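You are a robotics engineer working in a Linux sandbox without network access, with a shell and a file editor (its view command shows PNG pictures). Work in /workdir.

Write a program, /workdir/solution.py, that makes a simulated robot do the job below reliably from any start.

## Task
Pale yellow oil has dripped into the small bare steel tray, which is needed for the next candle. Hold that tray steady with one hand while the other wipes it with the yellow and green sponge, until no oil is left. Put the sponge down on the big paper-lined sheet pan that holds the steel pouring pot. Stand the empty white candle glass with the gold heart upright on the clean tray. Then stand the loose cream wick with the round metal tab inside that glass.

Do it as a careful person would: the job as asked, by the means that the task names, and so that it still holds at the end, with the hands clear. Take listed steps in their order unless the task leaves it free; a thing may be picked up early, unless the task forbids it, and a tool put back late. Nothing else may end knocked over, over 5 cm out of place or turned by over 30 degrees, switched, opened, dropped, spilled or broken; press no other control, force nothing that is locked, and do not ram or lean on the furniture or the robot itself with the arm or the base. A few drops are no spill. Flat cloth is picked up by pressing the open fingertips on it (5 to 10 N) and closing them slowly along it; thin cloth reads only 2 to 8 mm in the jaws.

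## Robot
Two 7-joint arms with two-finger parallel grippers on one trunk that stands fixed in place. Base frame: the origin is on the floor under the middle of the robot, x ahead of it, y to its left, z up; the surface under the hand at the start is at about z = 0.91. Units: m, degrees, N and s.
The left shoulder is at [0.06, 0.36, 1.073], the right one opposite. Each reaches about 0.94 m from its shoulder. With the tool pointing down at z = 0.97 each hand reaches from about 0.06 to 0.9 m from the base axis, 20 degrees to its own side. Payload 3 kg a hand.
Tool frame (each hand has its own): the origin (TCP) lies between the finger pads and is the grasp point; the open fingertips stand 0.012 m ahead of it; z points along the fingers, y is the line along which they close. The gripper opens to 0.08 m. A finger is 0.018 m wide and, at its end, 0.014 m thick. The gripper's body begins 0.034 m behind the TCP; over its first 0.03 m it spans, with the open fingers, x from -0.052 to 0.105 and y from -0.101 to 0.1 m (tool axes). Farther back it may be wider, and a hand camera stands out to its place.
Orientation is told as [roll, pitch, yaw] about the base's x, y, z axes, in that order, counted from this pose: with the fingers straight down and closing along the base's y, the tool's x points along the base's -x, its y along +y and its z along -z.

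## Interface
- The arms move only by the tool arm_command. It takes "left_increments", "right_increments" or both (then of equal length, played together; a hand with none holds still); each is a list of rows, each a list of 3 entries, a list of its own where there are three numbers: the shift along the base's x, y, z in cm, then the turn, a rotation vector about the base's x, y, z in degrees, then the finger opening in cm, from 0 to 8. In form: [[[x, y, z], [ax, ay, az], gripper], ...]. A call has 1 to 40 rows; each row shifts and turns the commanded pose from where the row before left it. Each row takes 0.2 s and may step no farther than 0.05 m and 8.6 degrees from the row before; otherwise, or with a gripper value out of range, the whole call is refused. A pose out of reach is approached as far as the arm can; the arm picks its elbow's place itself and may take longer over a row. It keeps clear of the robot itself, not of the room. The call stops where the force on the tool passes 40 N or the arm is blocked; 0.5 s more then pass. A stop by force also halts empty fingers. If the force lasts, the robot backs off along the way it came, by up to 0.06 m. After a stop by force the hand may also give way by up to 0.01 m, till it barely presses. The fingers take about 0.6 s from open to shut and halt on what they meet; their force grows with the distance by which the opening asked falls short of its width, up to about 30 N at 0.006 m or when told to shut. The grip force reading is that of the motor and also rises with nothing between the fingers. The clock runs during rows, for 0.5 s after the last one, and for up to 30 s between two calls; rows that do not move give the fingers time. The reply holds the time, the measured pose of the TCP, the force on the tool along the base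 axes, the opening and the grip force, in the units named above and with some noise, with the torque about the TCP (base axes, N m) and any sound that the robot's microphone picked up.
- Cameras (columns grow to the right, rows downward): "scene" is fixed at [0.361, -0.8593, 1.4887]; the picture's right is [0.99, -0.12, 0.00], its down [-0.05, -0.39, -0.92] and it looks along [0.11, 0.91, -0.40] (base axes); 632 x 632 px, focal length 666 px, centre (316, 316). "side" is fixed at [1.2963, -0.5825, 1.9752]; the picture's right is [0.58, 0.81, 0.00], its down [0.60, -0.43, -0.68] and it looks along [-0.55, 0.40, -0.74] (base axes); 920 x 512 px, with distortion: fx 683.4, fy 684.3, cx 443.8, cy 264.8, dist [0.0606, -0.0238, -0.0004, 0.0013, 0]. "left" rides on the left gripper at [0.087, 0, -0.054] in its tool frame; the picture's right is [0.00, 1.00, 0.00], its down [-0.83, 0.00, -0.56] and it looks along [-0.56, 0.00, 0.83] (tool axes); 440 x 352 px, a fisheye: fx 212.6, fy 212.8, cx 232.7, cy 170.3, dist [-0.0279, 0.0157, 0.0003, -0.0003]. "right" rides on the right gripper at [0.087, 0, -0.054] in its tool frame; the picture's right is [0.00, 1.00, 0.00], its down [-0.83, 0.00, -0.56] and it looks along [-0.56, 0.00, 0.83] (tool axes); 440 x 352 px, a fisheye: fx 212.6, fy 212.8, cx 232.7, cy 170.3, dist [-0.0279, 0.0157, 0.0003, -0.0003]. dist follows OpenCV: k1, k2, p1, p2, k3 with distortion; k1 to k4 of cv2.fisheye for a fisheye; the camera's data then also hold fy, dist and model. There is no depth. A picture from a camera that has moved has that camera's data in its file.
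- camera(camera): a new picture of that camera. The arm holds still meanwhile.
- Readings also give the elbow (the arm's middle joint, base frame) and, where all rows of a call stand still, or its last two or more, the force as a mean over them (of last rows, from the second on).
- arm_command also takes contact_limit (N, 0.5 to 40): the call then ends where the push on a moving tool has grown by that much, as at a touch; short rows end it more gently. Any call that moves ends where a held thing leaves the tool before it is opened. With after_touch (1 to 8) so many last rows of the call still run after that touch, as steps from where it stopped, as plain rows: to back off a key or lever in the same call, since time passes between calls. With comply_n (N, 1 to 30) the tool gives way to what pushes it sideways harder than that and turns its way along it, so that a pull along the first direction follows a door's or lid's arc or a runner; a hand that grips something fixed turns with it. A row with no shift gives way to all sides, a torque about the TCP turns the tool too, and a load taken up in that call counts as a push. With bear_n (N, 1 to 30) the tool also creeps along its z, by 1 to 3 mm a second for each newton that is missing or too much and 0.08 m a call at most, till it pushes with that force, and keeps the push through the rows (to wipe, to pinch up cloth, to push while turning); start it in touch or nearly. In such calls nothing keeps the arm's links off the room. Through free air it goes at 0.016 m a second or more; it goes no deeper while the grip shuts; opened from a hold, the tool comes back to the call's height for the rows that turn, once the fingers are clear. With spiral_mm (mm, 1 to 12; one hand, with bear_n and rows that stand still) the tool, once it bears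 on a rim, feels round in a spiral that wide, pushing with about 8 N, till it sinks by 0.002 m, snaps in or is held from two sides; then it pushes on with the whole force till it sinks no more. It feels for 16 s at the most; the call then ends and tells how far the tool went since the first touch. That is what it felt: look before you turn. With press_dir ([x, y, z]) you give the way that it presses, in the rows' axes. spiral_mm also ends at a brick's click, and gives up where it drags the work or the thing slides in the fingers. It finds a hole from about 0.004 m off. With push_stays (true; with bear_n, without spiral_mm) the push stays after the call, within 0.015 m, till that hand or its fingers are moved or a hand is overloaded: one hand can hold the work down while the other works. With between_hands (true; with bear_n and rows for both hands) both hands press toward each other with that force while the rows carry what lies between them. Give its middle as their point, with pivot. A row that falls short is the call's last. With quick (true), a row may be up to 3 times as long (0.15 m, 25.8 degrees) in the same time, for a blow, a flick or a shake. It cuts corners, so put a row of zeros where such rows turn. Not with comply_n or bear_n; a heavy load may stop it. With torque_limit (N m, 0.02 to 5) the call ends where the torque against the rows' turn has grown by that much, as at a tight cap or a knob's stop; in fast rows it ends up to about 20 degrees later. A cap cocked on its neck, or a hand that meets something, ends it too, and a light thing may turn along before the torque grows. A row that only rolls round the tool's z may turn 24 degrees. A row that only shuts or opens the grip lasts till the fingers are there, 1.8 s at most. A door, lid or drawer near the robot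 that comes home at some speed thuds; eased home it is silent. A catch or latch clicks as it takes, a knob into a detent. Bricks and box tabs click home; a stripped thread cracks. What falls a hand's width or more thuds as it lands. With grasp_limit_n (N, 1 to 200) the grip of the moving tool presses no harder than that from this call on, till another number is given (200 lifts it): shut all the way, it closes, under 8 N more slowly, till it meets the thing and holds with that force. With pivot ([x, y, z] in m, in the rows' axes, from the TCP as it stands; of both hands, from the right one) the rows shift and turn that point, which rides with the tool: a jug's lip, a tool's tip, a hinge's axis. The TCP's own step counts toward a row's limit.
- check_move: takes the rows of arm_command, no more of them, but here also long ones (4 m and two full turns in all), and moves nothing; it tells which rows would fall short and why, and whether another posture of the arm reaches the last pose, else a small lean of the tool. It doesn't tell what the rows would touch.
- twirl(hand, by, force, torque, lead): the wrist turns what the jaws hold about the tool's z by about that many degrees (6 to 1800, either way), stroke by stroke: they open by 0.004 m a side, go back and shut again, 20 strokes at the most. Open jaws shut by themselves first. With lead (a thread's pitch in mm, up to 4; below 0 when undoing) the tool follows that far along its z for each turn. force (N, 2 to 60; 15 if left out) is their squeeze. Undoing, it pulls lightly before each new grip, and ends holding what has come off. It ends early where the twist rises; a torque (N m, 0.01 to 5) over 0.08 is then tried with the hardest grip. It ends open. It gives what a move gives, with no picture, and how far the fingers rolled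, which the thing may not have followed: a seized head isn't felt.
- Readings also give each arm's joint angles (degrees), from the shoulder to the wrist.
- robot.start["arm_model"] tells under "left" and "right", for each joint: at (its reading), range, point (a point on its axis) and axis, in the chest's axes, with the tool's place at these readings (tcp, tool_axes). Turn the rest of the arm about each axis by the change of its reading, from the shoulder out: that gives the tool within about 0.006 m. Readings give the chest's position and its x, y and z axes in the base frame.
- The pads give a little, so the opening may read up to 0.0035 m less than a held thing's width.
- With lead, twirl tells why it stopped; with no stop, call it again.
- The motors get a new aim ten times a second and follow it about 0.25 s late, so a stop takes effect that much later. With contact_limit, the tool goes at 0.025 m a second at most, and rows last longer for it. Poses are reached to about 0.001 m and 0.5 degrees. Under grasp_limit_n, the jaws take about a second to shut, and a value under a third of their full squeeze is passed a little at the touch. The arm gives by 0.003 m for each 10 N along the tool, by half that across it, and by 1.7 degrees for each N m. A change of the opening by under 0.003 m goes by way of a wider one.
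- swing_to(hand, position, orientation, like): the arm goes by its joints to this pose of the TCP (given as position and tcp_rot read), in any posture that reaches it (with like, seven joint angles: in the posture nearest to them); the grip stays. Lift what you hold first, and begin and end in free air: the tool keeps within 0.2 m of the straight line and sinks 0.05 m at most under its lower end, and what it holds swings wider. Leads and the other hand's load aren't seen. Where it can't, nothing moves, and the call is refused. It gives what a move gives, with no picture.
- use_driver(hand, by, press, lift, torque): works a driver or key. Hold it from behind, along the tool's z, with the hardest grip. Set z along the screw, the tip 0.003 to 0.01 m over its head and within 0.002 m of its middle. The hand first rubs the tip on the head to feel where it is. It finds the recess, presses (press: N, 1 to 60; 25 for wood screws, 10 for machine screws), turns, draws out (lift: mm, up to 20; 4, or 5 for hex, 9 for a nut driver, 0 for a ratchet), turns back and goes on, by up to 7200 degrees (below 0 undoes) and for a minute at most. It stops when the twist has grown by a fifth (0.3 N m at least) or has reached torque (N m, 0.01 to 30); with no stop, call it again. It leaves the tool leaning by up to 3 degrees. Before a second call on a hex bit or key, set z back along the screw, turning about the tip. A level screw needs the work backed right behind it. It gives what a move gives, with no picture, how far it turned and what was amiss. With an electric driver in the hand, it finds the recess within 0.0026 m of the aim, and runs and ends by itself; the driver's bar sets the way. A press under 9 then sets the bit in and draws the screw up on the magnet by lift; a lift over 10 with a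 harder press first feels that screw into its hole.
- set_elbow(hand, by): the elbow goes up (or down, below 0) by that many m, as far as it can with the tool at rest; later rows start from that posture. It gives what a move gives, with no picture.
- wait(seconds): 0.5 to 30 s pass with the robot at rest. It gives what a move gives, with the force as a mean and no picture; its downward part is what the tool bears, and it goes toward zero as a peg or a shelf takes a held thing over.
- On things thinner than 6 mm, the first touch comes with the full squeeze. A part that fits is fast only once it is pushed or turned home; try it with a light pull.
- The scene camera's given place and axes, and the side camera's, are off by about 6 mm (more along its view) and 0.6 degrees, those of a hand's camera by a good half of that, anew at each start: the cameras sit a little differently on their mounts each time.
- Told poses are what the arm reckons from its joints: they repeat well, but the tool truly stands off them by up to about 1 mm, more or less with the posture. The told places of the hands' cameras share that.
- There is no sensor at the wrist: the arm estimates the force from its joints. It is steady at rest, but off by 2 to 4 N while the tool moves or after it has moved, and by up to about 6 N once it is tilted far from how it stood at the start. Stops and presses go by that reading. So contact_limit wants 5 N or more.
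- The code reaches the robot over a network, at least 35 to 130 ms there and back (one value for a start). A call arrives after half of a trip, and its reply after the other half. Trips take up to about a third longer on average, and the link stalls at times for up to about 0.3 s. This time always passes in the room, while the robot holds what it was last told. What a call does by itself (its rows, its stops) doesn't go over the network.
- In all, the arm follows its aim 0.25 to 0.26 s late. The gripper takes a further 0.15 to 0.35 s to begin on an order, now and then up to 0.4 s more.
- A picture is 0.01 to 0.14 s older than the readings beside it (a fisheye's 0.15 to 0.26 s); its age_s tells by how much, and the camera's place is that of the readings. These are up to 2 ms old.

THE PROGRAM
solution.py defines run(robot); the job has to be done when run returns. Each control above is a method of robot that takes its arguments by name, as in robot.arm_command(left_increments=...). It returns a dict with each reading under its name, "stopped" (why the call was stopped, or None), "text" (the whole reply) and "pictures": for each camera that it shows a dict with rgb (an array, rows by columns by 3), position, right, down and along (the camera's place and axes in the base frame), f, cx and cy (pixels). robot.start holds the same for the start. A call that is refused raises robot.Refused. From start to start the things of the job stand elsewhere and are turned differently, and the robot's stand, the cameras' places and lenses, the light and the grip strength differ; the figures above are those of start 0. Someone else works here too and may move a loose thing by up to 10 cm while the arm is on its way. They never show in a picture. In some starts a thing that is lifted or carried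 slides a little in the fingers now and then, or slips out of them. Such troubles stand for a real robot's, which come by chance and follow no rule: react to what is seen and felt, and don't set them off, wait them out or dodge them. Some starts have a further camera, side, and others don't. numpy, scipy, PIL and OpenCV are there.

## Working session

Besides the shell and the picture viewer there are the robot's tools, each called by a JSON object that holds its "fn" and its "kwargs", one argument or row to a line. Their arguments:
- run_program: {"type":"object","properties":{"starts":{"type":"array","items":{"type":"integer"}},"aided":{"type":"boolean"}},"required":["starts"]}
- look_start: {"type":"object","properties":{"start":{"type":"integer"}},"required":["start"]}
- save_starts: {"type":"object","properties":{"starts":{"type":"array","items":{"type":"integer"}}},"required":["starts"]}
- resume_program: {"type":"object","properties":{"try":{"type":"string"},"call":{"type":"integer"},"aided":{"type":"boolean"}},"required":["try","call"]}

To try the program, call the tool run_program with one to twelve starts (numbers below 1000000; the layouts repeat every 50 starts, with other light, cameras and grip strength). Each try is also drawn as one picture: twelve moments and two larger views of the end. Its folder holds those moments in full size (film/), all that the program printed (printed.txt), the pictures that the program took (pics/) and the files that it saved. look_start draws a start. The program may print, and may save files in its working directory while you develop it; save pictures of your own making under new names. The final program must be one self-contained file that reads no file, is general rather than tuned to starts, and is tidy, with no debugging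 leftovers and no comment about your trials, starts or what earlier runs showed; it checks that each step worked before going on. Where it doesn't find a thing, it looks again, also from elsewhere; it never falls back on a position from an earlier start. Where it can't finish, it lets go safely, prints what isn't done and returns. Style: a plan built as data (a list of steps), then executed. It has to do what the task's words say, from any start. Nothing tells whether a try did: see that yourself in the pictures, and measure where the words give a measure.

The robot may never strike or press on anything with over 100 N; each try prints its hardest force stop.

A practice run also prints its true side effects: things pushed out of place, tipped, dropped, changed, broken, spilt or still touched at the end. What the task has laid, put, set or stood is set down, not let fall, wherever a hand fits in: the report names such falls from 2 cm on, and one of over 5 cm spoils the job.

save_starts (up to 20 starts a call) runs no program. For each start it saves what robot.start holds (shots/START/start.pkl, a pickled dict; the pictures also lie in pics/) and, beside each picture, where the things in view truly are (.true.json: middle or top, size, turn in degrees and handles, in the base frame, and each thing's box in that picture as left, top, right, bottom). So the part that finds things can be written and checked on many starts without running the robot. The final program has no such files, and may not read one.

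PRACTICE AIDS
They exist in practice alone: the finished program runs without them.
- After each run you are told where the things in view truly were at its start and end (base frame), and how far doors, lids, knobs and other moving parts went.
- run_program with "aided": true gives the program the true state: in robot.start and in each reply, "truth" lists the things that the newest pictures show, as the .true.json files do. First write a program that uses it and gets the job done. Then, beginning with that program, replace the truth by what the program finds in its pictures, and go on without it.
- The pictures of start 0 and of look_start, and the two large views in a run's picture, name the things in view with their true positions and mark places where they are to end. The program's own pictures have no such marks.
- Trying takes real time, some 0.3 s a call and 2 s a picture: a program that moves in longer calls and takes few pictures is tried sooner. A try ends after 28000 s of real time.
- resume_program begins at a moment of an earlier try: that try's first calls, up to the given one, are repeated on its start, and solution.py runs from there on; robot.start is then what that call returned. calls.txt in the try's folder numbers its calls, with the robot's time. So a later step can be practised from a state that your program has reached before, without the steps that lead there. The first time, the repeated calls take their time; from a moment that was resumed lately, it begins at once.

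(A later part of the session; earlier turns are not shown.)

View /tmp/specks.png

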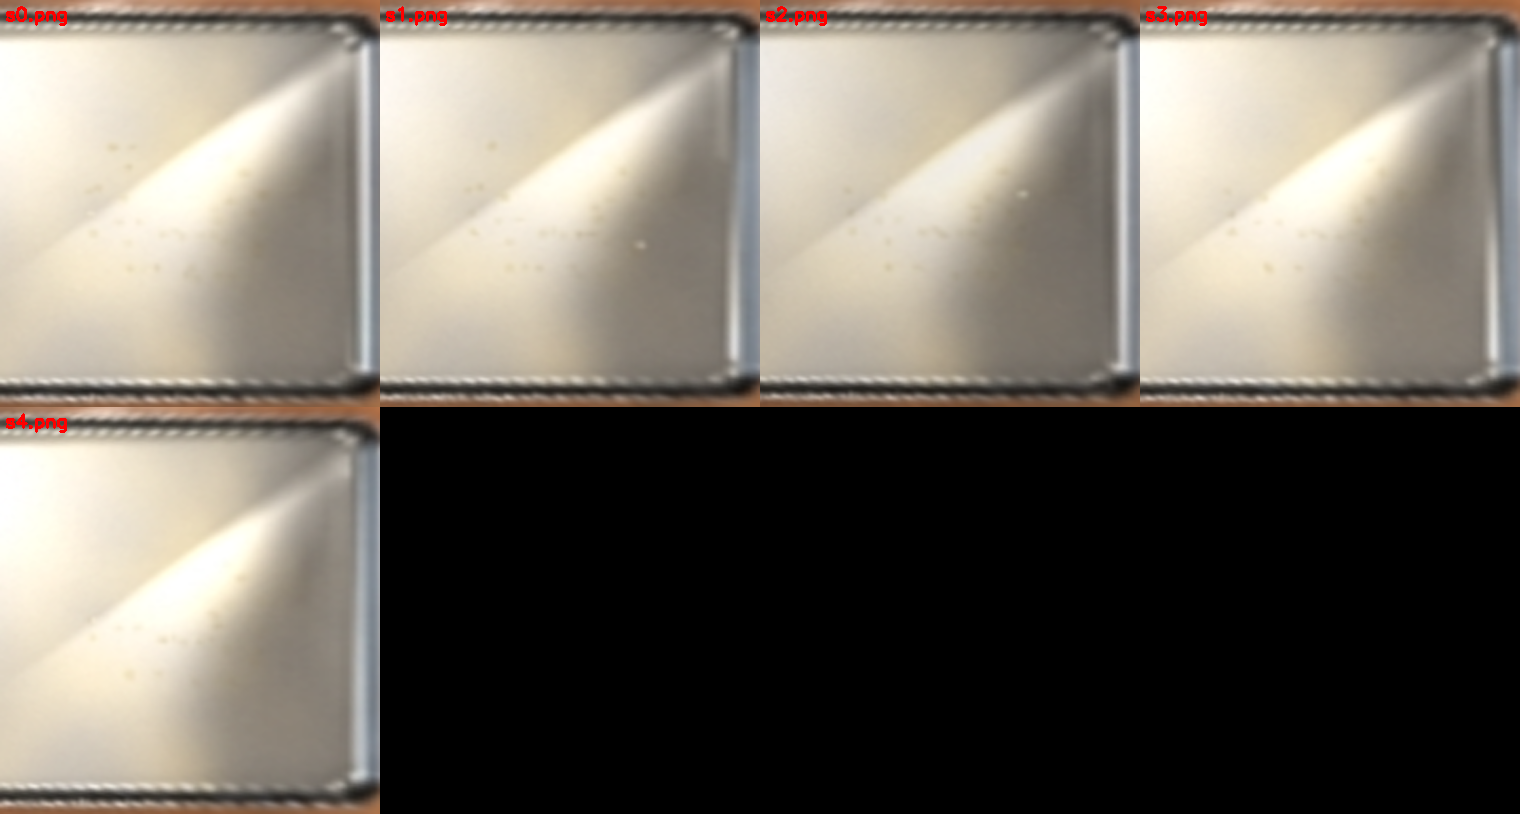

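```bash
cd /workdir; awk 'length>120{print FILENAME": "FNR": "length}' solution.py; grep -nE "\.fit\b|\.stain|open\(|pickle|truth|_fake" solution.py; diff dev/final_candidate_075.py solution.py; cp solution.py dev/final_candidate_081.py; ls runs | grep -oE "start[0-9]+" | sort -u | grep -E "start(7[0-9][0-9])$"
```

```text
629a630
> WIPE_Z, WIPE_PRESS = 0.9335, (6, 10)            # the hand's height on a well squashed sponge; least and most N
823a825,833
>     def _check_load(self, hand):
>         """The jaws may give for a moment and still hold, so a load counts as lost only at a second reading."""
>         thing = self.load[hand]
>         if thing and not self.holds(hand, thing):
>             self.readings = self.robot.wait(seconds=1.5)
>             if not self.holds(hand, thing):
>                 self.load[hand], self.loose_at[thing] = None, self.pose(hand).position
>                 raise Trouble(f'the {thing} has left the {hand} hand')
> 
832a843
>             stopped = self.readings['stopped']
834,839c845,847
<                 thing = self.load[hand]
<                 if thing and not self.holds(hand, thing):
<                     self.load[hand], self.loose_at[thing] = None, self.pose(hand).position
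<                     raise Trouble(f'the {thing} has left the {hand} hand')
<             if self.readings['stopped']:
<                 return self.readings['stopped']
---
>                 self._check_load(hand)
>             if stopped:
>                 return stopped
1125c1133,1134
<     arms, wipe = job.arms, job.wipe
---
>     """A firm press leaves less behind, so it is raised as far as the fingertips stay clear of the tray's floor."""
>     arms, wipe, press = job.arms, job.wipe, WIPE_PRESS[0]
1132,1136c1141,1146
<     bear = dict(bear_n=6, press_dir=[0, 0, -1])
<     arms.go(wipe.hand, rest=5, **bear)
<     for part in (poses[1:5], poses[5:10], poses[10:14], poses[14:]):       # a stroke ends early at the other arm
<         z = max(arms.pose(wipe.hand).position[2], SPONGE_GRIP_Z - 0.002)
<         arms.go(wipe.hand, *(pose.at_height(z) for pose in part), step=0.014, rest=0, slack=0.06, **bear)
---
>     arms.go(wipe.hand, rest=12, bear_n=press, press_dir=[0, 0, -1])
>     for part in [poses[1:5]] + 2 * [poses[5:10], poses[10:14], poses[14:]]:
>         z = max(arms.pose(wipe.hand).position[2], WIPE_Z)
>         arms.go(wipe.hand, *(pose.at_height(z) for pose in part), step=0.014, rest=0, bear_n=press,
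>                 press_dir=[0, 0, -1], slack=0.06)       # a stroke ends early at the other arm
>         press = float(np.clip(press + 400 * (arms.pose(wipe.hand).position[2] - WIPE_Z), *WIPE_PRESS))
```

{"fn": "run_program", "kwargs": {
  "starts": [46,47,48,49,704,711,718,724,729,733]
}}

```text
start 46: the program ran to its end; ended at 172 s after 110 calls; force stops 0; side effects: none; picture: runs/081_start46/film.png
truly, at the start (base frame, m): sponge middle [0.488, -0.141, 0.926]; drip tray middle [0.401, 0.176, 0.915], turned -71.0 degrees; front sheet pan top [0.735, -0.024, 0.912], turned -91.0 degrees; candle glass middle [0.716, 0.041, 0.956], turned -91.0 degrees; drip tray top [0.404, 0.177, 0.912], turned -71.0 degrees; tabbed wick middle [0.749, -0.027, 0.918], turned -91.0 degrees; stirring stick middle [0.74, -0.194, 0.914], turned -3.0 degrees; stirring stick middle [0.738, -0.143, 0.914], turned -2.0 degrees; candle glass middle [0.718, 0.143, 0.956], turned -91.0 degrees; curled label strip middle [0.632, 0.081, 0.927], turned -91.0 degrees; sheet pan middle [0.735, -0.024, 0.923], turned -91.0 degrees; beaker middle [0.838, -0.193, 0.947], turned 95.0 degrees; beaker middle [0.834, -0.136, 0.947], turned 95.0 degrees; kitchen scale tare button middle [0.594, 0.515, 0.929], slid to -0.0 (shut 0.0, open 0.002); parchment liner middle [0.743, -0.024, 0.914], its own corners [[0.59, 0.187, 0.913], [0.585, -0.231, 0.913], [0.889, -0.213, 0.932], [0.893, 0.161, 0.93]], 100% lying open; pouring pot middle [0.819, 0.08, 0.972], turned 89.0 degrees
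truly, at the end (base frame, m): sponge middle [0.647, -0.096, 0.929]; drip tray middle [0.401, 0.176, 0.915], turned -71.0 degrees; front sheet pan top [0.735, -0.024, 0.912], turned -91.0 degrees; candle glass middle [0.406, 0.174, 0.957], turned -75.0 degrees; drip tray top [0.404, 0.177, 0.912], turned -71.0 degrees; tabbed wick middle [0.411, 0.178, 1.005], turned 59.0 degrees; kitchen scale tare button middle [0.594, 0.515, 0.929], slid to -0.0 (shut 0.0, open 0.002); fig candle middle [0.63, -0.56, 0.954], turned -90.0 degrees; tool drawer middle [0.487, -0.43, 0.829], slid to 0.0 (shut 0.0, open 0.3); pine candle middle [0.65, -0.68, 0.954], turned -90.0 degrees; thermometer key middle [0.6, 0.712, 0.924], slid to -0.0 (shut 0.0, open 0.002); kitchen scale middle [0.68, 0.57, 0.919], turned -90.0 degrees; probe thermometer middle [0.6, 0.81, 0.917], turned -90.0 degrees; wooden lid middle [0.63, -0.8, 1.0], turned -90.0 degrees
truly, parts that move: kitchen scale tare button slides from 0 (shut) to 2 (open) mm: -0 at the start, -0 to -0 on the way, -0 at the end; label drawer slides from 0 (shut) to 300 (open) mm: 0 at the start, 0 to 0 on the way, 0 at the end; tool drawer slides from 0 (shut) to 300 (open) mm: 0 at the start, 0 to 0 on the way, 0 at the end; thermometer key slides from 0 (shut) to 2 (open) mm: -0 at the start, -0 to -0 on the way, -0 at the end
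Done.

start 47: the program ran to its end; ended at 205 s after 132 calls; force stops 0; side effects: none; picture: runs/081_start47/film.png
truly, at the start (base frame, m): sponge middle [0.513, -0.153, 0.926]; drip tray middle [0.464, 0.066, 0.915], turned -19.0 degrees; front sheet pan top [0.785, -0.124, 0.912], turned -91.0 degrees; candle glass middle [0.766, -0.059, 0.956], turned -91.0 degrees; drip tray top [0.465, 0.069, 0.912], turned -19.0 degrees; tabbed wick middle [0.799, -0.127, 0.918], turned -91.0 degrees; kitchen scale tare button middle [0.644, 0.415, 0.929], slid to -0.0 (shut 0.0, open 0.002); candle glass middle [0.768, 0.043, 0.956], turned -91.0 degrees; kitchen scale middle [0.73, 0.47, 0.919], turned -90.0 degrees; curled label strip middle [0.682, -0.019, 0.927], turned -91.0 degrees; pouring pot middle [0.869, -0.02, 0.972], turned 89.0 degrees
truly, at the end (base frame, m): sponge middle [0.698, -0.197, 0.929]; drip tray middle [0.464, 0.066, 0.915], turned -19.0 degrees; front sheet pan top [0.785, -0.124, 0.912], turned -91.0 degrees; candle glass middle [0.465, 0.064, 0.957], turned -72.0 degrees; drip tray top [0.465, 0.069, 0.912], turned -19.0 degrees; tabbed wick middle [0.482, 0.082, 1.006], turned 54.0 degrees; kitchen scale tare button middle [0.644, 0.415, 0.929], slid to -0.0 (shut 0.0, open 0.002); thermometer key middle [0.65, 0.612, 0.924], slid to -0.0 (shut 0.0, open 0.002); tool drawer middle [0.537, -0.53, 0.829], slid to 0.0 (shut 0.0, open 0.3); probe thermometer middle [0.65, 0.71, 0.917], turned -90.0 degrees; fig candle middle [0.68, -0.66, 0.954], turned -90.0 degrees
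truly, parts that move: kitchen scale tare button slides from 0 (shut) to 2 (open) mm: -0 at the start, -0 to -0 on the way, -0 at the end; label drawer slides from 0 (shut) to 300 (open) mm: 0 at the start, 0 to 0 on the way, 0 at the end; tool drawer slides from 0 (shut) to 300 (open) mm: 0 at the start, 0 to 0 on the way, 0 at the end; thermometer key slides from 0 (shut) to 2 (open) mm: -0 at the start, -0 to -0 on the way, -0 at the end
stand the wick in the glass: the wick's tab didn't meet the glass's floor
Done.

start 48: the program ran to its end; ended at 224 s after 135 calls; force stops 0; side effects: none; picture: runs/081_start48/film.png
truly, at the start (base frame, m): sponge middle [0.466, -0.135, 0.926]; drip tray middle [0.464, 0.111, 0.915], turned -44.0 degrees; front sheet pan top [0.785, -0.074, 0.912], turned -91.0 degrees; candle glass middle [0.766, -0.009, 0.956], turned -91.0 degrees; drip tray top [0.466, 0.113, 0.912], turned -44.0 degrees; tabbed wick middle [0.799, -0.077, 0.918], turned -91.0 degrees; candle glass middle [0.768, 0.093, 0.956], turned -91.0 degrees; curled label strip middle [0.682, 0.031, 0.927], turned -91.0 degrees; kitchen scale tare button middle [0.644, 0.465, 0.929], slid to -0.0 (shut 0.0, open 0.002); pouring pot middle [0.869, 0.03, 0.972], turned 89.0 degrees; label drawer middle [0.537, 0.28, 0.829], slid to 0.0 (shut 0.0, open 0.3); stirring stick middle [0.788, -0.193, 0.914], turned -2.0 degrees; stirring stick middle [0.79, -0.244, 0.914], turned -3.0 degrees; sheet pan middle [0.785, -0.074, 0.923], turned -91.0 degrees
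truly, at the end (base frame, m): sponge middle [0.683, -0.16, 0.929]; drip tray middle [0.464, 0.111, 0.915], turned -44.0 degrees; front sheet pan top [0.785, -0.074, 0.912], turned -91.0 degrees; candle glass middle [0.458, 0.112, 0.957], turned -73.0 degrees; drip tray top [0.466, 0.113, 0.912], turned -44.0 degrees; tabbed wick middle [0.458, 0.114, 1.005], turned -126.0 degrees; kitchen scale tare button middle [0.644, 0.465, 0.929], slid to -0.0 (shut 0.0, open 0.002); fig candle middle [0.68, -0.61, 0.954], turned -90.0 degrees; tool drawer middle [0.537, -0.48, 0.829], slid to 0.0 (shut 0.0, open 0.3)
truly, parts that move: kitchen scale tare button slides from 0 (shut) to 2 (open) mm: -0 at the start, -0 to -0 on the way, -0 at the end; label drawer slides from 0 (shut) to 300 (open) mm: 0 at the start, 0 to 0 on the way, 0 at the end; tool drawer slides from 0 (shut) to 300 (open) mm: 0 at the start, 0 to 0 on the way, 0 at the end; thermometer key slides from 0 (shut) to 2 (open) mm: -0 at the start, -0 to -0 on the way, -0 at the end
stand the wick in the glass: the wick has left the left hand
Done.

start 49: the program ran to its end; ended at 168 s after 109 calls; force stops 0; side effects: none; picture: runs/081_start49/film.png
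truly, at the start (base frame, m): sponge middle [0.428, -0.045, 0.926]; drip tray middle [0.484, 0.143, 0.915], turned -130.0 degrees; front sheet pan top [0.785, -0.074, 0.912], turned -91.0 degrees; candle glass middle [0.766, -0.009, 0.956], turned -91.0 degrees; drip tray top [0.486, 0.141, 0.912], turned -130.0 degrees; tabbed wick middle [0.799, -0.077, 0.918], turned -91.0 degrees; curled label strip middle [0.682, 0.031, 0.927], turned -91.0 degrees; candle glass middle [0.768, 0.093, 0.956], turned -91.0 degrees; label drawer middle [0.537, 0.28, 0.829], slid to 0.0 (shut 0.0, open 0.3); kitchen scale tare button middle [0.644, 0.465, 0.929], slid to -0.0 (shut 0.0, open 0.002); sheet pan middle [0.785, -0.074, 0.923], turned -91.0 degrees; stirring stick middle [0.788, -0.193, 0.914], turned -2.0 degrees; parchment liner middle [0.793, -0.074, 0.914], its own corners [[0.64, 0.137, 0.913], [0.635, -0.281, 0.913], [0.939, -0.263, 0.932], [0.943, 0.111, 0.93]], 100% lying open; stirring stick middle [0.79, -0.244, 0.914], turned -3.0 degrees; pouring pot middle [0.869, 0.03, 0.972], turned 89.0 degrees; beaker middle [0.884, -0.186, 0.947], turned 95.0 degrees
truly, at the end (base frame, m): sponge middle [0.697, -0.139, 0.929]; drip tray middle [0.484, 0.143, 0.915], turned -130.0 degrees; front sheet pan top [0.785, -0.074, 0.912], turned -91.0 degrees; candle glass middle [0.488, 0.144, 0.957], turned -72.0 degrees; drip tray top [0.486, 0.141, 0.912], turned -130.0 degrees; tabbed wick middle [0.487, 0.149, 1.005], turned 62.0 degrees; kitchen scale tare button middle [0.644, 0.465, 0.929], slid to -0.0 (shut 0.0, open 0.002); fig candle middle [0.68, -0.61, 0.954], turned -90.0 degrees; tool drawer middle [0.537, -0.48, 0.829], slid to 0.0 (shut 0.0, open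 0.3)
truly, parts that move: label drawer slides from 0 (shut) to 300 (open) mm: 0 at the start, 0 to 0 on the way, 0 at the end; kitchen scale tare button slides from 0 (shut) to 2 (open) mm: -0 at the start, -0 to -0 on the way, -0 at the end; thermometer key slides from 0 (shut) to 2 (open) mm: -0 at the start, -0 to -0 on the way, -0 at the end; tool drawer slides from 0 (shut) to 300 (open) mm: 0 at the start, 0 to 0 on the way, 0 at the end
Done.

start 704: the program ran to its end; ended at 352 s after 240 calls; force stops 0; side effects: none; picture: runs/081_start704/film.png
truly, at the start (base frame, m): sponge middle [0.465, -0.134, 0.926]; drip tray middle [0.415, 0.118, 0.915], turned -122.0 degrees; front sheet pan top [0.735, -0.074, 0.912], turned -91.0 degrees; candle glass middle [0.716, -0.009, 0.956], turned -91.0 degrees; drip tray top [0.418, 0.116, 0.912], turned -122.0 degrees; tabbed wick middle [0.749, -0.077, 0.918], turned -91.0 degrees; kitchen scale tare button middle [0.594, 0.465, 0.929], slid to -0.0 (shut 0.0, open 0.002); candle glass middle [0.718, 0.093, 0.956], turned -91.0 degrees; kitchen scale middle [0.68, 0.52, 0.919], turned -90.0 degrees
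truly, at the end (base frame, m): sponge middle [0.644, -0.145, 0.929]; drip tray middle [0.415, 0.118, 0.915], turned -122.0 degrees; front sheet pan top [0.735, -0.074, 0.912], turned -91.0 degrees; candle glass middle [0.406, 0.125, 0.957], turned -83.0 degrees; drip tray top [0.418, 0.116, 0.912], turned -122.0 degrees; tabbed wick middle [0.368, 0.147, 0.98], turned 96.0 degrees; kitchen scale tare button middle [0.594, 0.465, 0.929], slid to -0.0 (shut 0.0, open 0.002); fig candle middle [0.63, -0.61, 0.954], turned -90.0 degrees; tool drawer middle [0.487, -0.48, 0.829], slid to 0.0 (shut 0.0, open 0.3); probe thermometer middle [0.6, 0.76, 0.917], turned -90.0 degrees; kitchen scale middle [0.68, 0.52, 0.919], turned -90.0 degrees; pine candle middle [0.65, -0.73, 0.954], turned -90.0 degrees
truly, parts that move: kitchen scale tare button slides from 0 (shut) to 2 (open) mm: -0 at the start, -0 to -0 on the way, -0 at the end; label drawer slides from 0 (shut) to 300 (open) mm: 0 at the start, 0 to 0 on the way, 0 at the end; tool drawer slides from 0 (shut) to 300 (open) mm: 0 at the start, 0 to 0 on the way, 0 at the end; thermometer key slides from 0 (shut) to 2 (open) mm: -0 at the start, -0 to -0 on the way, -0 at the end
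stand the wick in the glass: the wick isn't seen standing in the glass
stand the wick in the glass: the wick can't be seen
stand the wick in the glass: the wick can't be seen
stand the wick in the glass: the wick can't be seen
stand the wick in the glass: the wick can't be seen
stand the wick in the glass: the wick can't be seen
Not done: stand the wick in the glass

start 711: the program ran to its end; ended at 165 s after 110 calls; force stops 0; side effects: none; picture: runs/081_start711/film.png
truly, at the start (base frame, m): sponge middle [0.481, -0.128, 0.926]; drip tray middle [0.52, 0.18, 0.915], turned -90.0 degrees; front sheet pan top [0.835, -0.024, 0.912], turned -91.0 degrees; candle glass middle [0.816, 0.041, 0.956], turned -91.0 degrees; drip tray top [0.523, 0.18, 0.912], turned -90.0 degrees; tabbed wick middle [0.849, -0.027, 0.918], turned -91.0 degrees; curled label strip middle [0.732, 0.081, 0.927], turned -91.0 degrees; candle glass middle [0.818, 0.143, 0.956], turned -91.0 degrees; stirring stick middle [0.838, -0.143, 0.914], turned -2.0 degrees; stirring stick middle [0.84, -0.194, 0.914], turned -3.0 degrees; sheet pan middle [0.835, -0.024, 0.923], turned -91.0 degrees; label drawer middle [0.587, 0.33, 0.829], slid to 0.0 (shut 0.0, open 0.3); parchment liner middle [0.843, -0.024, 0.914], its own corners [[0.69, 0.187, 0.913], [0.685, -0.231, 0.913], [0.989, -0.213, 0.932], [0.993, 0.161, 0.93]], 100% lying open; kitchen scale tare button middle [0.694, 0.515, 0.929], slid to -0.0 (shut 0.0, open 0.002); beaker middle [0.934, -0.136, 0.947], turned 95.0 degrees; beaker middle [0.938, -0.193, 0.947], turned 95.0 degrees
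truly, at the end (base frame, m): sponge middle [0.748, -0.095, 0.929]; drip tray middle [0.52, 0.18, 0.915], turned -90.0 degrees; front sheet pan top [0.835, -0.024, 0.912], turned -91.0 degrees; candle glass middle [0.522, 0.183, 0.957], turned -72.0 degrees; drip tray top [0.523, 0.18, 0.912], turned -90.0 degrees; tabbed wick middle [0.521, 0.188, 1.005], turned 61.0 degrees; kitchen scale tare button middle [0.694, 0.515, 0.929], slid to -0.0 (shut 0.0, open 0.002); tool drawer middle [0.587, -0.43, 0.829], slid to 0.0 (shut 0.0, open 0.3); fig candle middle [0.73, -0.56, 0.954], turned -90.0 degrees
truly, parts that move: label drawer slides from 0 (shut) to 300 (open) mm: 0 at the start, 0 to 0 on the way, 0 at the end; kitchen scale tare button slides from 0 (shut) to 2 (open) mm: -0 at the start, -0 to -0 on the way, -0 at the end; tool drawer slides from 0 (shut) to 300 (open) mm: 0 at the start, 0 to 0 on the way, 0 at the end; thermometer key slides from 0 (shut) to 2 (open) mm: -0 at the start, -0 to -0 on the way, -0 at the end
Done.

start 718: the program ran to its end; ended at 170 s after 112 calls; force stops 0; side effects: none; picture: runs/081_start718/film.png
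truly, at the start (base frame, m): sponge middle [0.466, -0.197, 0.926]; drip tray middle [0.42, 0.13, 0.915], turned -90.0 degrees; front sheet pan top [0.735, -0.074, 0.912], turned -91.0 degrees; candle glass middle [0.716, -0.009, 0.956], turned -91.0 degrees; drip tray top [0.423, 0.13, 0.912], turned -90.0 degrees; tabbed wick middle [0.749, -0.077, 0.918], turned -91.0 degrees; candle glass middle [0.718, 0.093, 0.956], turned -91.0 degrees; curled label strip middle [0.632, 0.031, 0.927], turned -91.0 degrees; kitchen scale tare button middle [0.594, 0.465, 0.929], slid to -0.0 (shut 0.0, open 0.002); pouring pot middle [0.819, 0.03, 0.972], turned 89.0 degrees
truly, at the end (base frame, m): sponge middle [0.651, -0.145, 0.929]; drip tray middle [0.42, 0.13, 0.915], turned -90.0 degrees; front sheet pan top [0.735, -0.074, 0.912], turned -91.0 degrees; candle glass middle [0.419, 0.135, 0.957], turned -62.0 degrees; drip tray top [0.423, 0.13, 0.912], turned -90.0 degrees; tabbed wick middle [0.421, 0.136, 1.005], turned 54.0 degrees; kitchen scale tare button middle [0.594, 0.465, 0.929], slid to -0.0 (shut 0.0, open 0.002); fig candle middle [0.63, -0.61, 0.954], turned -90.0 degrees; thermometer key middle [0.6, 0.662, 0.924], slid to -0.0 (shut 0.0, open 0.002); tool drawer middle [0.487, -0.48, 0.829], slid to 0.0 (shut 0.0, open 0.3); probe thermometer middle [0.6, 0.76, 0.917], turned -90.0 degrees; kitchen scale middle [0.68, 0.52, 0.919], turned -90.0 degrees; pine candle middle [0.65, -0.73, 0.954], turned -90.0 degrees
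truly, parts that move: kitchen scale tare button slides from 0 (shut) to 2 (open) mm: -0 at the start, -0 to -0 on the way, -0 at the end; label drawer slides from 0 (shut) to 300 (open) mm: 0 at the start, 0 to 0 on the way, 0 at the end; tool drawer slides from 0 (shut) to 300 (open) mm: 0 at the start, 0 to 0 on the way, 0 at the end; thermometer key slides from 0 (shut) to 2 (open) mm: -0 at the start, -0 to -0 on the way, -0 at the end
Done.

start 724: the program ran to its end; ended at 179 s after 109 calls; force stops 0; side effects: none; picture: runs/081_start724/film.png
truly, at the start (base frame, m): sponge middle [0.447, -0.192, 0.926]; drip tray middle [0.517, 0.149, 0.915], turned -173.0 degrees; front sheet pan top [0.835, -0.074, 0.912], turned -91.0 degrees; candle glass middle [0.816, -0.009, 0.956], turned -91.0 degrees; drip tray top [0.517, 0.146, 0.912], turned -173.0 degrees; tabbed wick middle [0.849, -0.077, 0.918], turned -91.0 degrees; stirring stick middle [0.84, -0.244, 0.914], turned -3.0 degrees; curled label strip middle [0.732, 0.031, 0.927], turned -91.0 degrees; stirring stick middle [0.838, -0.193, 0.914], turned -2.0 degrees; tool drawer middle [0.587, -0.48, 0.829], slid to 0.0 (shut 0.0, open 0.3); label drawer middle [0.587, 0.28, 0.829], slid to 0.0 (shut 0.0, open 0.3); fig candle middle [0.73, -0.61, 0.954], turned -90.0 degrees; candle glass middle [0.818, 0.093, 0.956], turned -91.0 degrees; beaker middle [0.938, -0.243, 0.947], turned 95.0 degrees; sheet pan middle [0.835, -0.074, 0.923], turned -91.0 degrees; beaker middle [0.934, -0.186, 0.947], turned 95.0 degrees
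truly, at the end (base frame, m): sponge middle [0.751, -0.14, 0.929]; drip tray middle [0.517, 0.149, 0.915], turned -173.0 degrees; front sheet pan top [0.835, -0.074, 0.912], turned -91.0 degrees; candle glass middle [0.513, 0.15, 0.957], turned -83.0 degrees; drip tray top [0.517, 0.146, 0.912], turned -173.0 degrees; tabbed wick middle [0.511, 0.155, 1.005], turned 67.0 degrees; kitchen scale tare button middle [0.694, 0.465, 0.929], slid to -0.0 (shut 0.0, open 0.002); tool drawer middle [0.587, -0.48, 0.829], slid to 0.0 (shut 0.0, open 0.3)
truly, parts that move: tool drawer slides from 0 (shut) to 300 (open) mm: 0 at the start, 0 to 0 on the way, 0 at the end; label drawer slides from 0 (shut) to 300 (open) mm: 0 at the start, 0 to 0 on the way, 0 at the end; kitchen scale tare button slides from 0 (shut) to 2 (open) mm: -0 at the start, -0 to -0 on the way, -0 at the end; thermometer key slides from 0 (shut) to 2 (open) mm: -0 at the start, -0 to -0 on the way, -0 at the end
Done.

start 729: the program ran to its end; ended at 165 s after 110 calls; force stops 0; side effects: none; picture: runs/081_start729/film.png
truly, at the start (base frame, m): sponge middle [0.447, -0.005, 0.926]; drip tray middle [0.42, 0.18, 0.915], turned -90.0 degrees; front sheet pan top [0.735, -0.024, 0.912], turned -91.0 degrees; candle glass middle [0.716, 0.041, 0.956], turned -91.0 degrees; drip tray top [0.423, 0.18, 0.912], turned -90.0 degrees; tabbed wick middle [0.749, -0.027, 0.918], turned -91.0 degrees; candle glass middle [0.718, 0.143, 0.956], turned -91.0 degrees; curled label strip middle [0.632, 0.081, 0.927], turned -91.0 degrees; kitchen scale tare button middle [0.594, 0.515, 0.929], slid to -0.0 (shut 0.0, open 0.002); pouring pot middle [0.819, 0.08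, 0.972], turned 89.0 degrees; stirring stick middle [0.738, -0.143, 0.914], turned -2.0 degrees; sheet pan middle [0.735, -0.024, 0.923], turned -91.0 degrees; kitchen scale middle [0.68, 0.57, 0.919], turned -90.0 degrees
truly, at the end (base frame, m): sponge middle [0.652, -0.094, 0.929]; drip tray middle [0.42, 0.18, 0.915], turned -90.0 degrees; front sheet pan top [0.735, -0.024, 0.912], turned -91.0 degrees; candle glass middle [0.418, 0.179, 0.957], turned -66.0 degrees; drip tray top [0.423, 0.18, 0.912], turned -90.0 degrees; tabbed wick middle [0.421, 0.18, 1.005], turned 52.0 degrees; kitchen scale tare button middle [0.594, 0.515, 0.929], slid to -0.0 (shut 0.0, open 0.002); fig candle middle [0.63, -0.56, 0.954], turned -90.0 degrees; tool drawer middle [0.487, -0.43, 0.829], slid to 0.0 (shut 0.0, open 0.3); pine candle middle [0.65, -0.68, 0.954], turned -90.0 degrees; thermometer key middle [0.6, 0.712, 0.924], slid to -0.0 (shut 0.0, open 0.002); kitchen scale middle [0.68, 0.57, 0.919], turned -90.0 degrees; probe thermometer middle [0.6, 0.81, 0.917], turned -90.0 degrees; wooden lid middle [0.63, -0.8, 1.0], turned -90.0 degrees
truly, parts that move: kitchen scale tare button slides from 0 (shut) to 2 (open) mm: -0 at the start, -0 to -0 on the way, -0 at the end; label drawer slides from 0 (shut) to 300 (open) mm: 0 at the start, 0 to 0 on the way, 0 at the end; tool drawer slides from 0 (shut) to 300 (open) mm: 0 at the start, 0 to 0 on the way, 0 at the end; thermometer key slides from 0 (shut) to 2 (open) mm: -0 at the start, -0 to -0 on the way, -0 at the end
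Done.

start 733: the program ran to its end; ended at 197 s after 117 calls; force stops 0; side effects: none; picture: runs/081_start733/film.png
truly, at the start (base frame, m): sponge middle [0.442, -0.051, 0.926]; drip tray middle [0.47, 0.112, 0.915], turned 171.0 degrees; front sheet pan top [0.785, -0.074, 0.912], turned -91.0 degrees; candle glass middle [0.766, -0.009, 0.956], turned -91.0 degrees; drip tray top [0.47, 0.109, 0.912], turned 171.0 degrees; tabbed wick middle [0.799, -0.077, 0.918], turned -91.0 degrees; candle glass middle [0.768, 0.093, 0.956], turned -91.0 degrees; kitchen scale tare button middle [0.644, 0.465, 0.929], slid to -0.0 (shut 0.0, open 0.002); curled label strip middle [0.682, 0.031, 0.927], turned -91.0 degrees; stirring stick middle [0.788, -0.193, 0.914], turned -2.0 degrees; stirring stick middle [0.79, -0.244, 0.914], turned -3.0 degrees; sheet pan middle [0.785, -0.074, 0.923], turned -91.0 degrees; parchment liner middle [0.793, -0.074, 0.914], its own corners [[0.64, 0.137, 0.913], [0.635, -0.281, 0.913], [0.939, -0.263, 0.932], [0.943, 0.111, 0.93]], 100% lying open
truly, at the end (base frame, m): sponge middle [0.702, -0.143, 0.929]; drip tray middle [0.474, 0.112, 0.915], turned 171.0 degrees; front sheet pan top [0.785, -0.074, 0.912], turned -91.0 degrees; candle glass middle [0.473, 0.112, 0.957], turned -82.0 degrees; drip tray top [0.473, 0.109, 0.912], turned 171.0 degrees; tabbed wick middle [0.474, 0.118, 1.005], turned 56.0 degrees; kitchen scale tare button middle [0.644, 0.465, 0.929], slid to -0.0 (shut 0.0, open 0.002); fig candle middle [0.68, -0.61, 0.954], turned -90.0 degrees; tool drawer middle [0.537, -0.48, 0.829], slid to 0.0 (shut 0.0, open 0.3); thermometer key middle [0.65, 0.662, 0.924],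 slid to -0.0 (shut 0.0, open 0.002); probe thermometer middle [0.65, 0.76, 0.917], turned -90.0 degrees
truly, parts that move: kitchen scale tare button slides from 0 (shut) to 2 (open) mm: -0 at the start, -0 to -0 on the way, -0 at the end; label drawer slides from 0 (shut) to 300 (open) mm: 0 at the start, 0 to 0 on the way, 0 at the end; tool drawer slides from 0 (shut) to 300 (open) mm: 0 at the start, 0 to 0 on the way, 0 at the end; thermometer key slides from 0 (shut) to 2 (open) mm: -0 at the start, -0 to -0 on the way, -0 at the end
Done.
```

```bash
cd /workdir; rm -rf src_bak_081; cp -r src src_bak_081; for k in 704 47 48; do echo == $k; awk '$2>112 && $2<215' runs/081_start$k/calls.txt | awk '{printf "%s:%s%s ", $1,$2,($4=="camera"?"C":($4=="wait"?"W":""))}'; echo; ls runs/081_start$k/pics | grep png | tail -n +20 | head -22 | tr '\n' ' '; echo; ls runs/081_start$k/film | tr '\n' ' '; echo; done
```

```text
== 704
73:113.2 74:114.3 75:116.0 76:119.5 77:121.3 78:121.3C 79:123.1 80:123.2C 81:124.4 82:124.5C 83:125.7 84:125.8C 85:127.8 86:127.8C 87:129.5 88:132.4 89:132.5C 90:134.5 91:134.5C 92:135.7 93:137.2 94:138.3 95:141.1 96:142.2 97:144.2 98:145.4 99:147.2 100:148.5 101:149.7 102:151.0 103:152.2 104:153.5 105:154.7 106:155.7 107:156.9 108:158.2 109:159.1 110:160.3 111:161.6 112:162.8 113:164.1 114:165.3 115:166.7 116:169.6 117:169.7C 118:171.1 119:171.1C 120:174.9 121:175.0C 122:176.4 123:176.4C 124:183.0 125:183.0C 126:184.7 127:184.7C 128:187.0 129:187.1C 130:190.2 131:190.4C 132:192.8 133:192.9C 134:196.2 135:196.2C 136:198.0 137:198.0C 138:200.7 139:200.8C 140:204.1 141:204.2C 142:206.8 143:206.9C 144:210.8 145:210.8C 146:212.2 147:212.2C 
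076_right.png 086_left.png 088_left.png 097_left.png 099_left.png 101_left.png 103_left.png 106_right.png 109_left.png 111_left.png 142_left.png 144_left.png 146_left.png 148_left.png 151_right.png 153_right.png 155_right.png 157_right.png 160_right.png 162_right.png 164_right.png 166_right.png 
00_0s.png 01_18s.png 02_42s.png 03_60s.png 04_83s.png 05_104s.png 06_136s.png 07_160s.png 08_204s.png 09_247s.png 10_307s.png 11_352s.png 
== 47
70:112.2 71:115.7 72:117.1 73:117.1C 74:118.5 75:118.6C 76:121.0 77:125.1 78:126.9 79:128.6 80:131.7 81:133.5 82:133.5C 83:134.8 84:134.8C 85:136.1 86:136.1C 87:137.9 88:138.0C 89:139.5 90:141.2 91:141.3C 92:142.5 93:146.4 94:147.6 95:152.1 96:153.2 97:154.9 98:157.3 99:159.0 100:159.1C 101:160.9 102:161.0C 103:162.4 104:164.2 105:164.3C 106:165.5 107:169.7 108:170.9 109:172.2 110:173.5 111:175.2 112:176.7 113:177.9 114:179.1 115:180.3 116:181.6 117:182.8 118:183.8 119:185.0 120:186.3 121:187.4 122:188.7 123:190.0 124:191.2 125:192.5 126:193.7 127:195.1 128:197.8 129:197.9C 130:199.3 131:199.3C 132:204.9 
076_right.png 079_left.png 081_right.png 091_left.png 093_left.png 102_left.png 104_left.png 106_left.png 108_right.png 112_left.png 123_left.png 125_right.png 128_left.png 155_left.png 158_left.png 
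00_0s.png 01_19s.png 02_33s.png 03_52s.png 04_67s.png 05_83s.png 06_95s.png 07_116s.png 08_132s.png 09_157s.png 10_179s.png 11_205s.png 
== 48
68:115.2 69:116.6 70:116.7C 71:118.2 72:118.3C 73:120.8 74:124.2 75:125.2 76:126.4 77:129.7 78:131.5 79:131.6C 80:132.9 81:133.0C 82:135.0 83:135.1C 84:136.7 85:138.5 86:138.6C 87:139.9 88:143.5 89:144.9 90:147.0W 91:150.0 92:150.1C 93:151.6 94:151.7C 95:157.3 96:159.2 97:162.6 98:164.6 99:167.6 100:169.4 101:169.6C 102:171.5 103:171.6C 104:173.9 105:175.7 106:175.8C 107:177.1 108:178.8 109:180.0 110:183.9 111:185.2 112:188.3 113:189.5 114:191.5 115:192.8 116:194.1 117:195.4 118:196.8 119:198.1 120:199.4 121:200.4 122:201.8 123:203.1 124:204.4 125:205.7 126:207.0 127:208.4 128:209.4 129:210.7 130:212.1 
077_right.png 087_left.png 089_left.png 098_left.png 100_left.png 102_right.png 106_left.png 113_left.png 115_left.png 124_left.png 126_right.png 129_left.png 159_left.png 161_left.png 
00_0s.png 01_20s.png 02_34s.png 03_54s.png 04_72s.png 05_87s.png 06_107s.png 07_124s.png 08_147s.png 09_177s.png 10_199s.png 11_224s.png 
```

View /workdir/runs/081_start704/film.png

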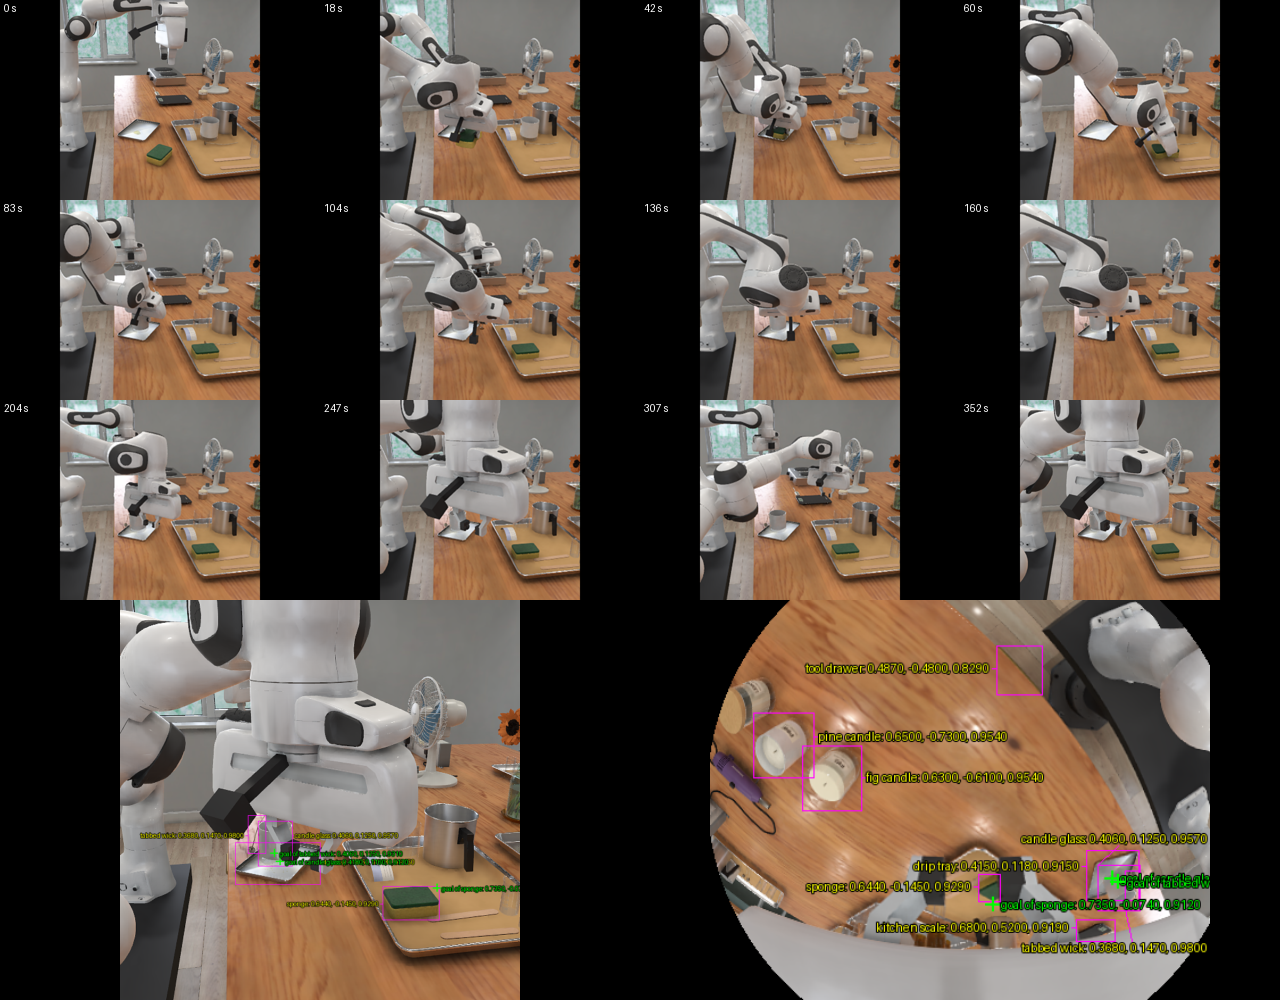

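```bash
cd /workdir; python - <<'E'
import cv2,numpy as np
t=[]
for n in '086_left 088_left 097_left 099_left 101_left 103_left 106_right 109_left 111_left 142_left 144_left 151_right'.split():
    im=cv2.imread(f'runs/081_start704/pics/{n}.png'); cv2.putText(im,n,(4,16),0,.55,(0,0,255),2); t.append(im)
cv2.imwrite('/tmp/m.png',np.vstack([np.hstack(t[i:i+4]) for i in (0,4,8)]))
E
```

```text
(no output)
```

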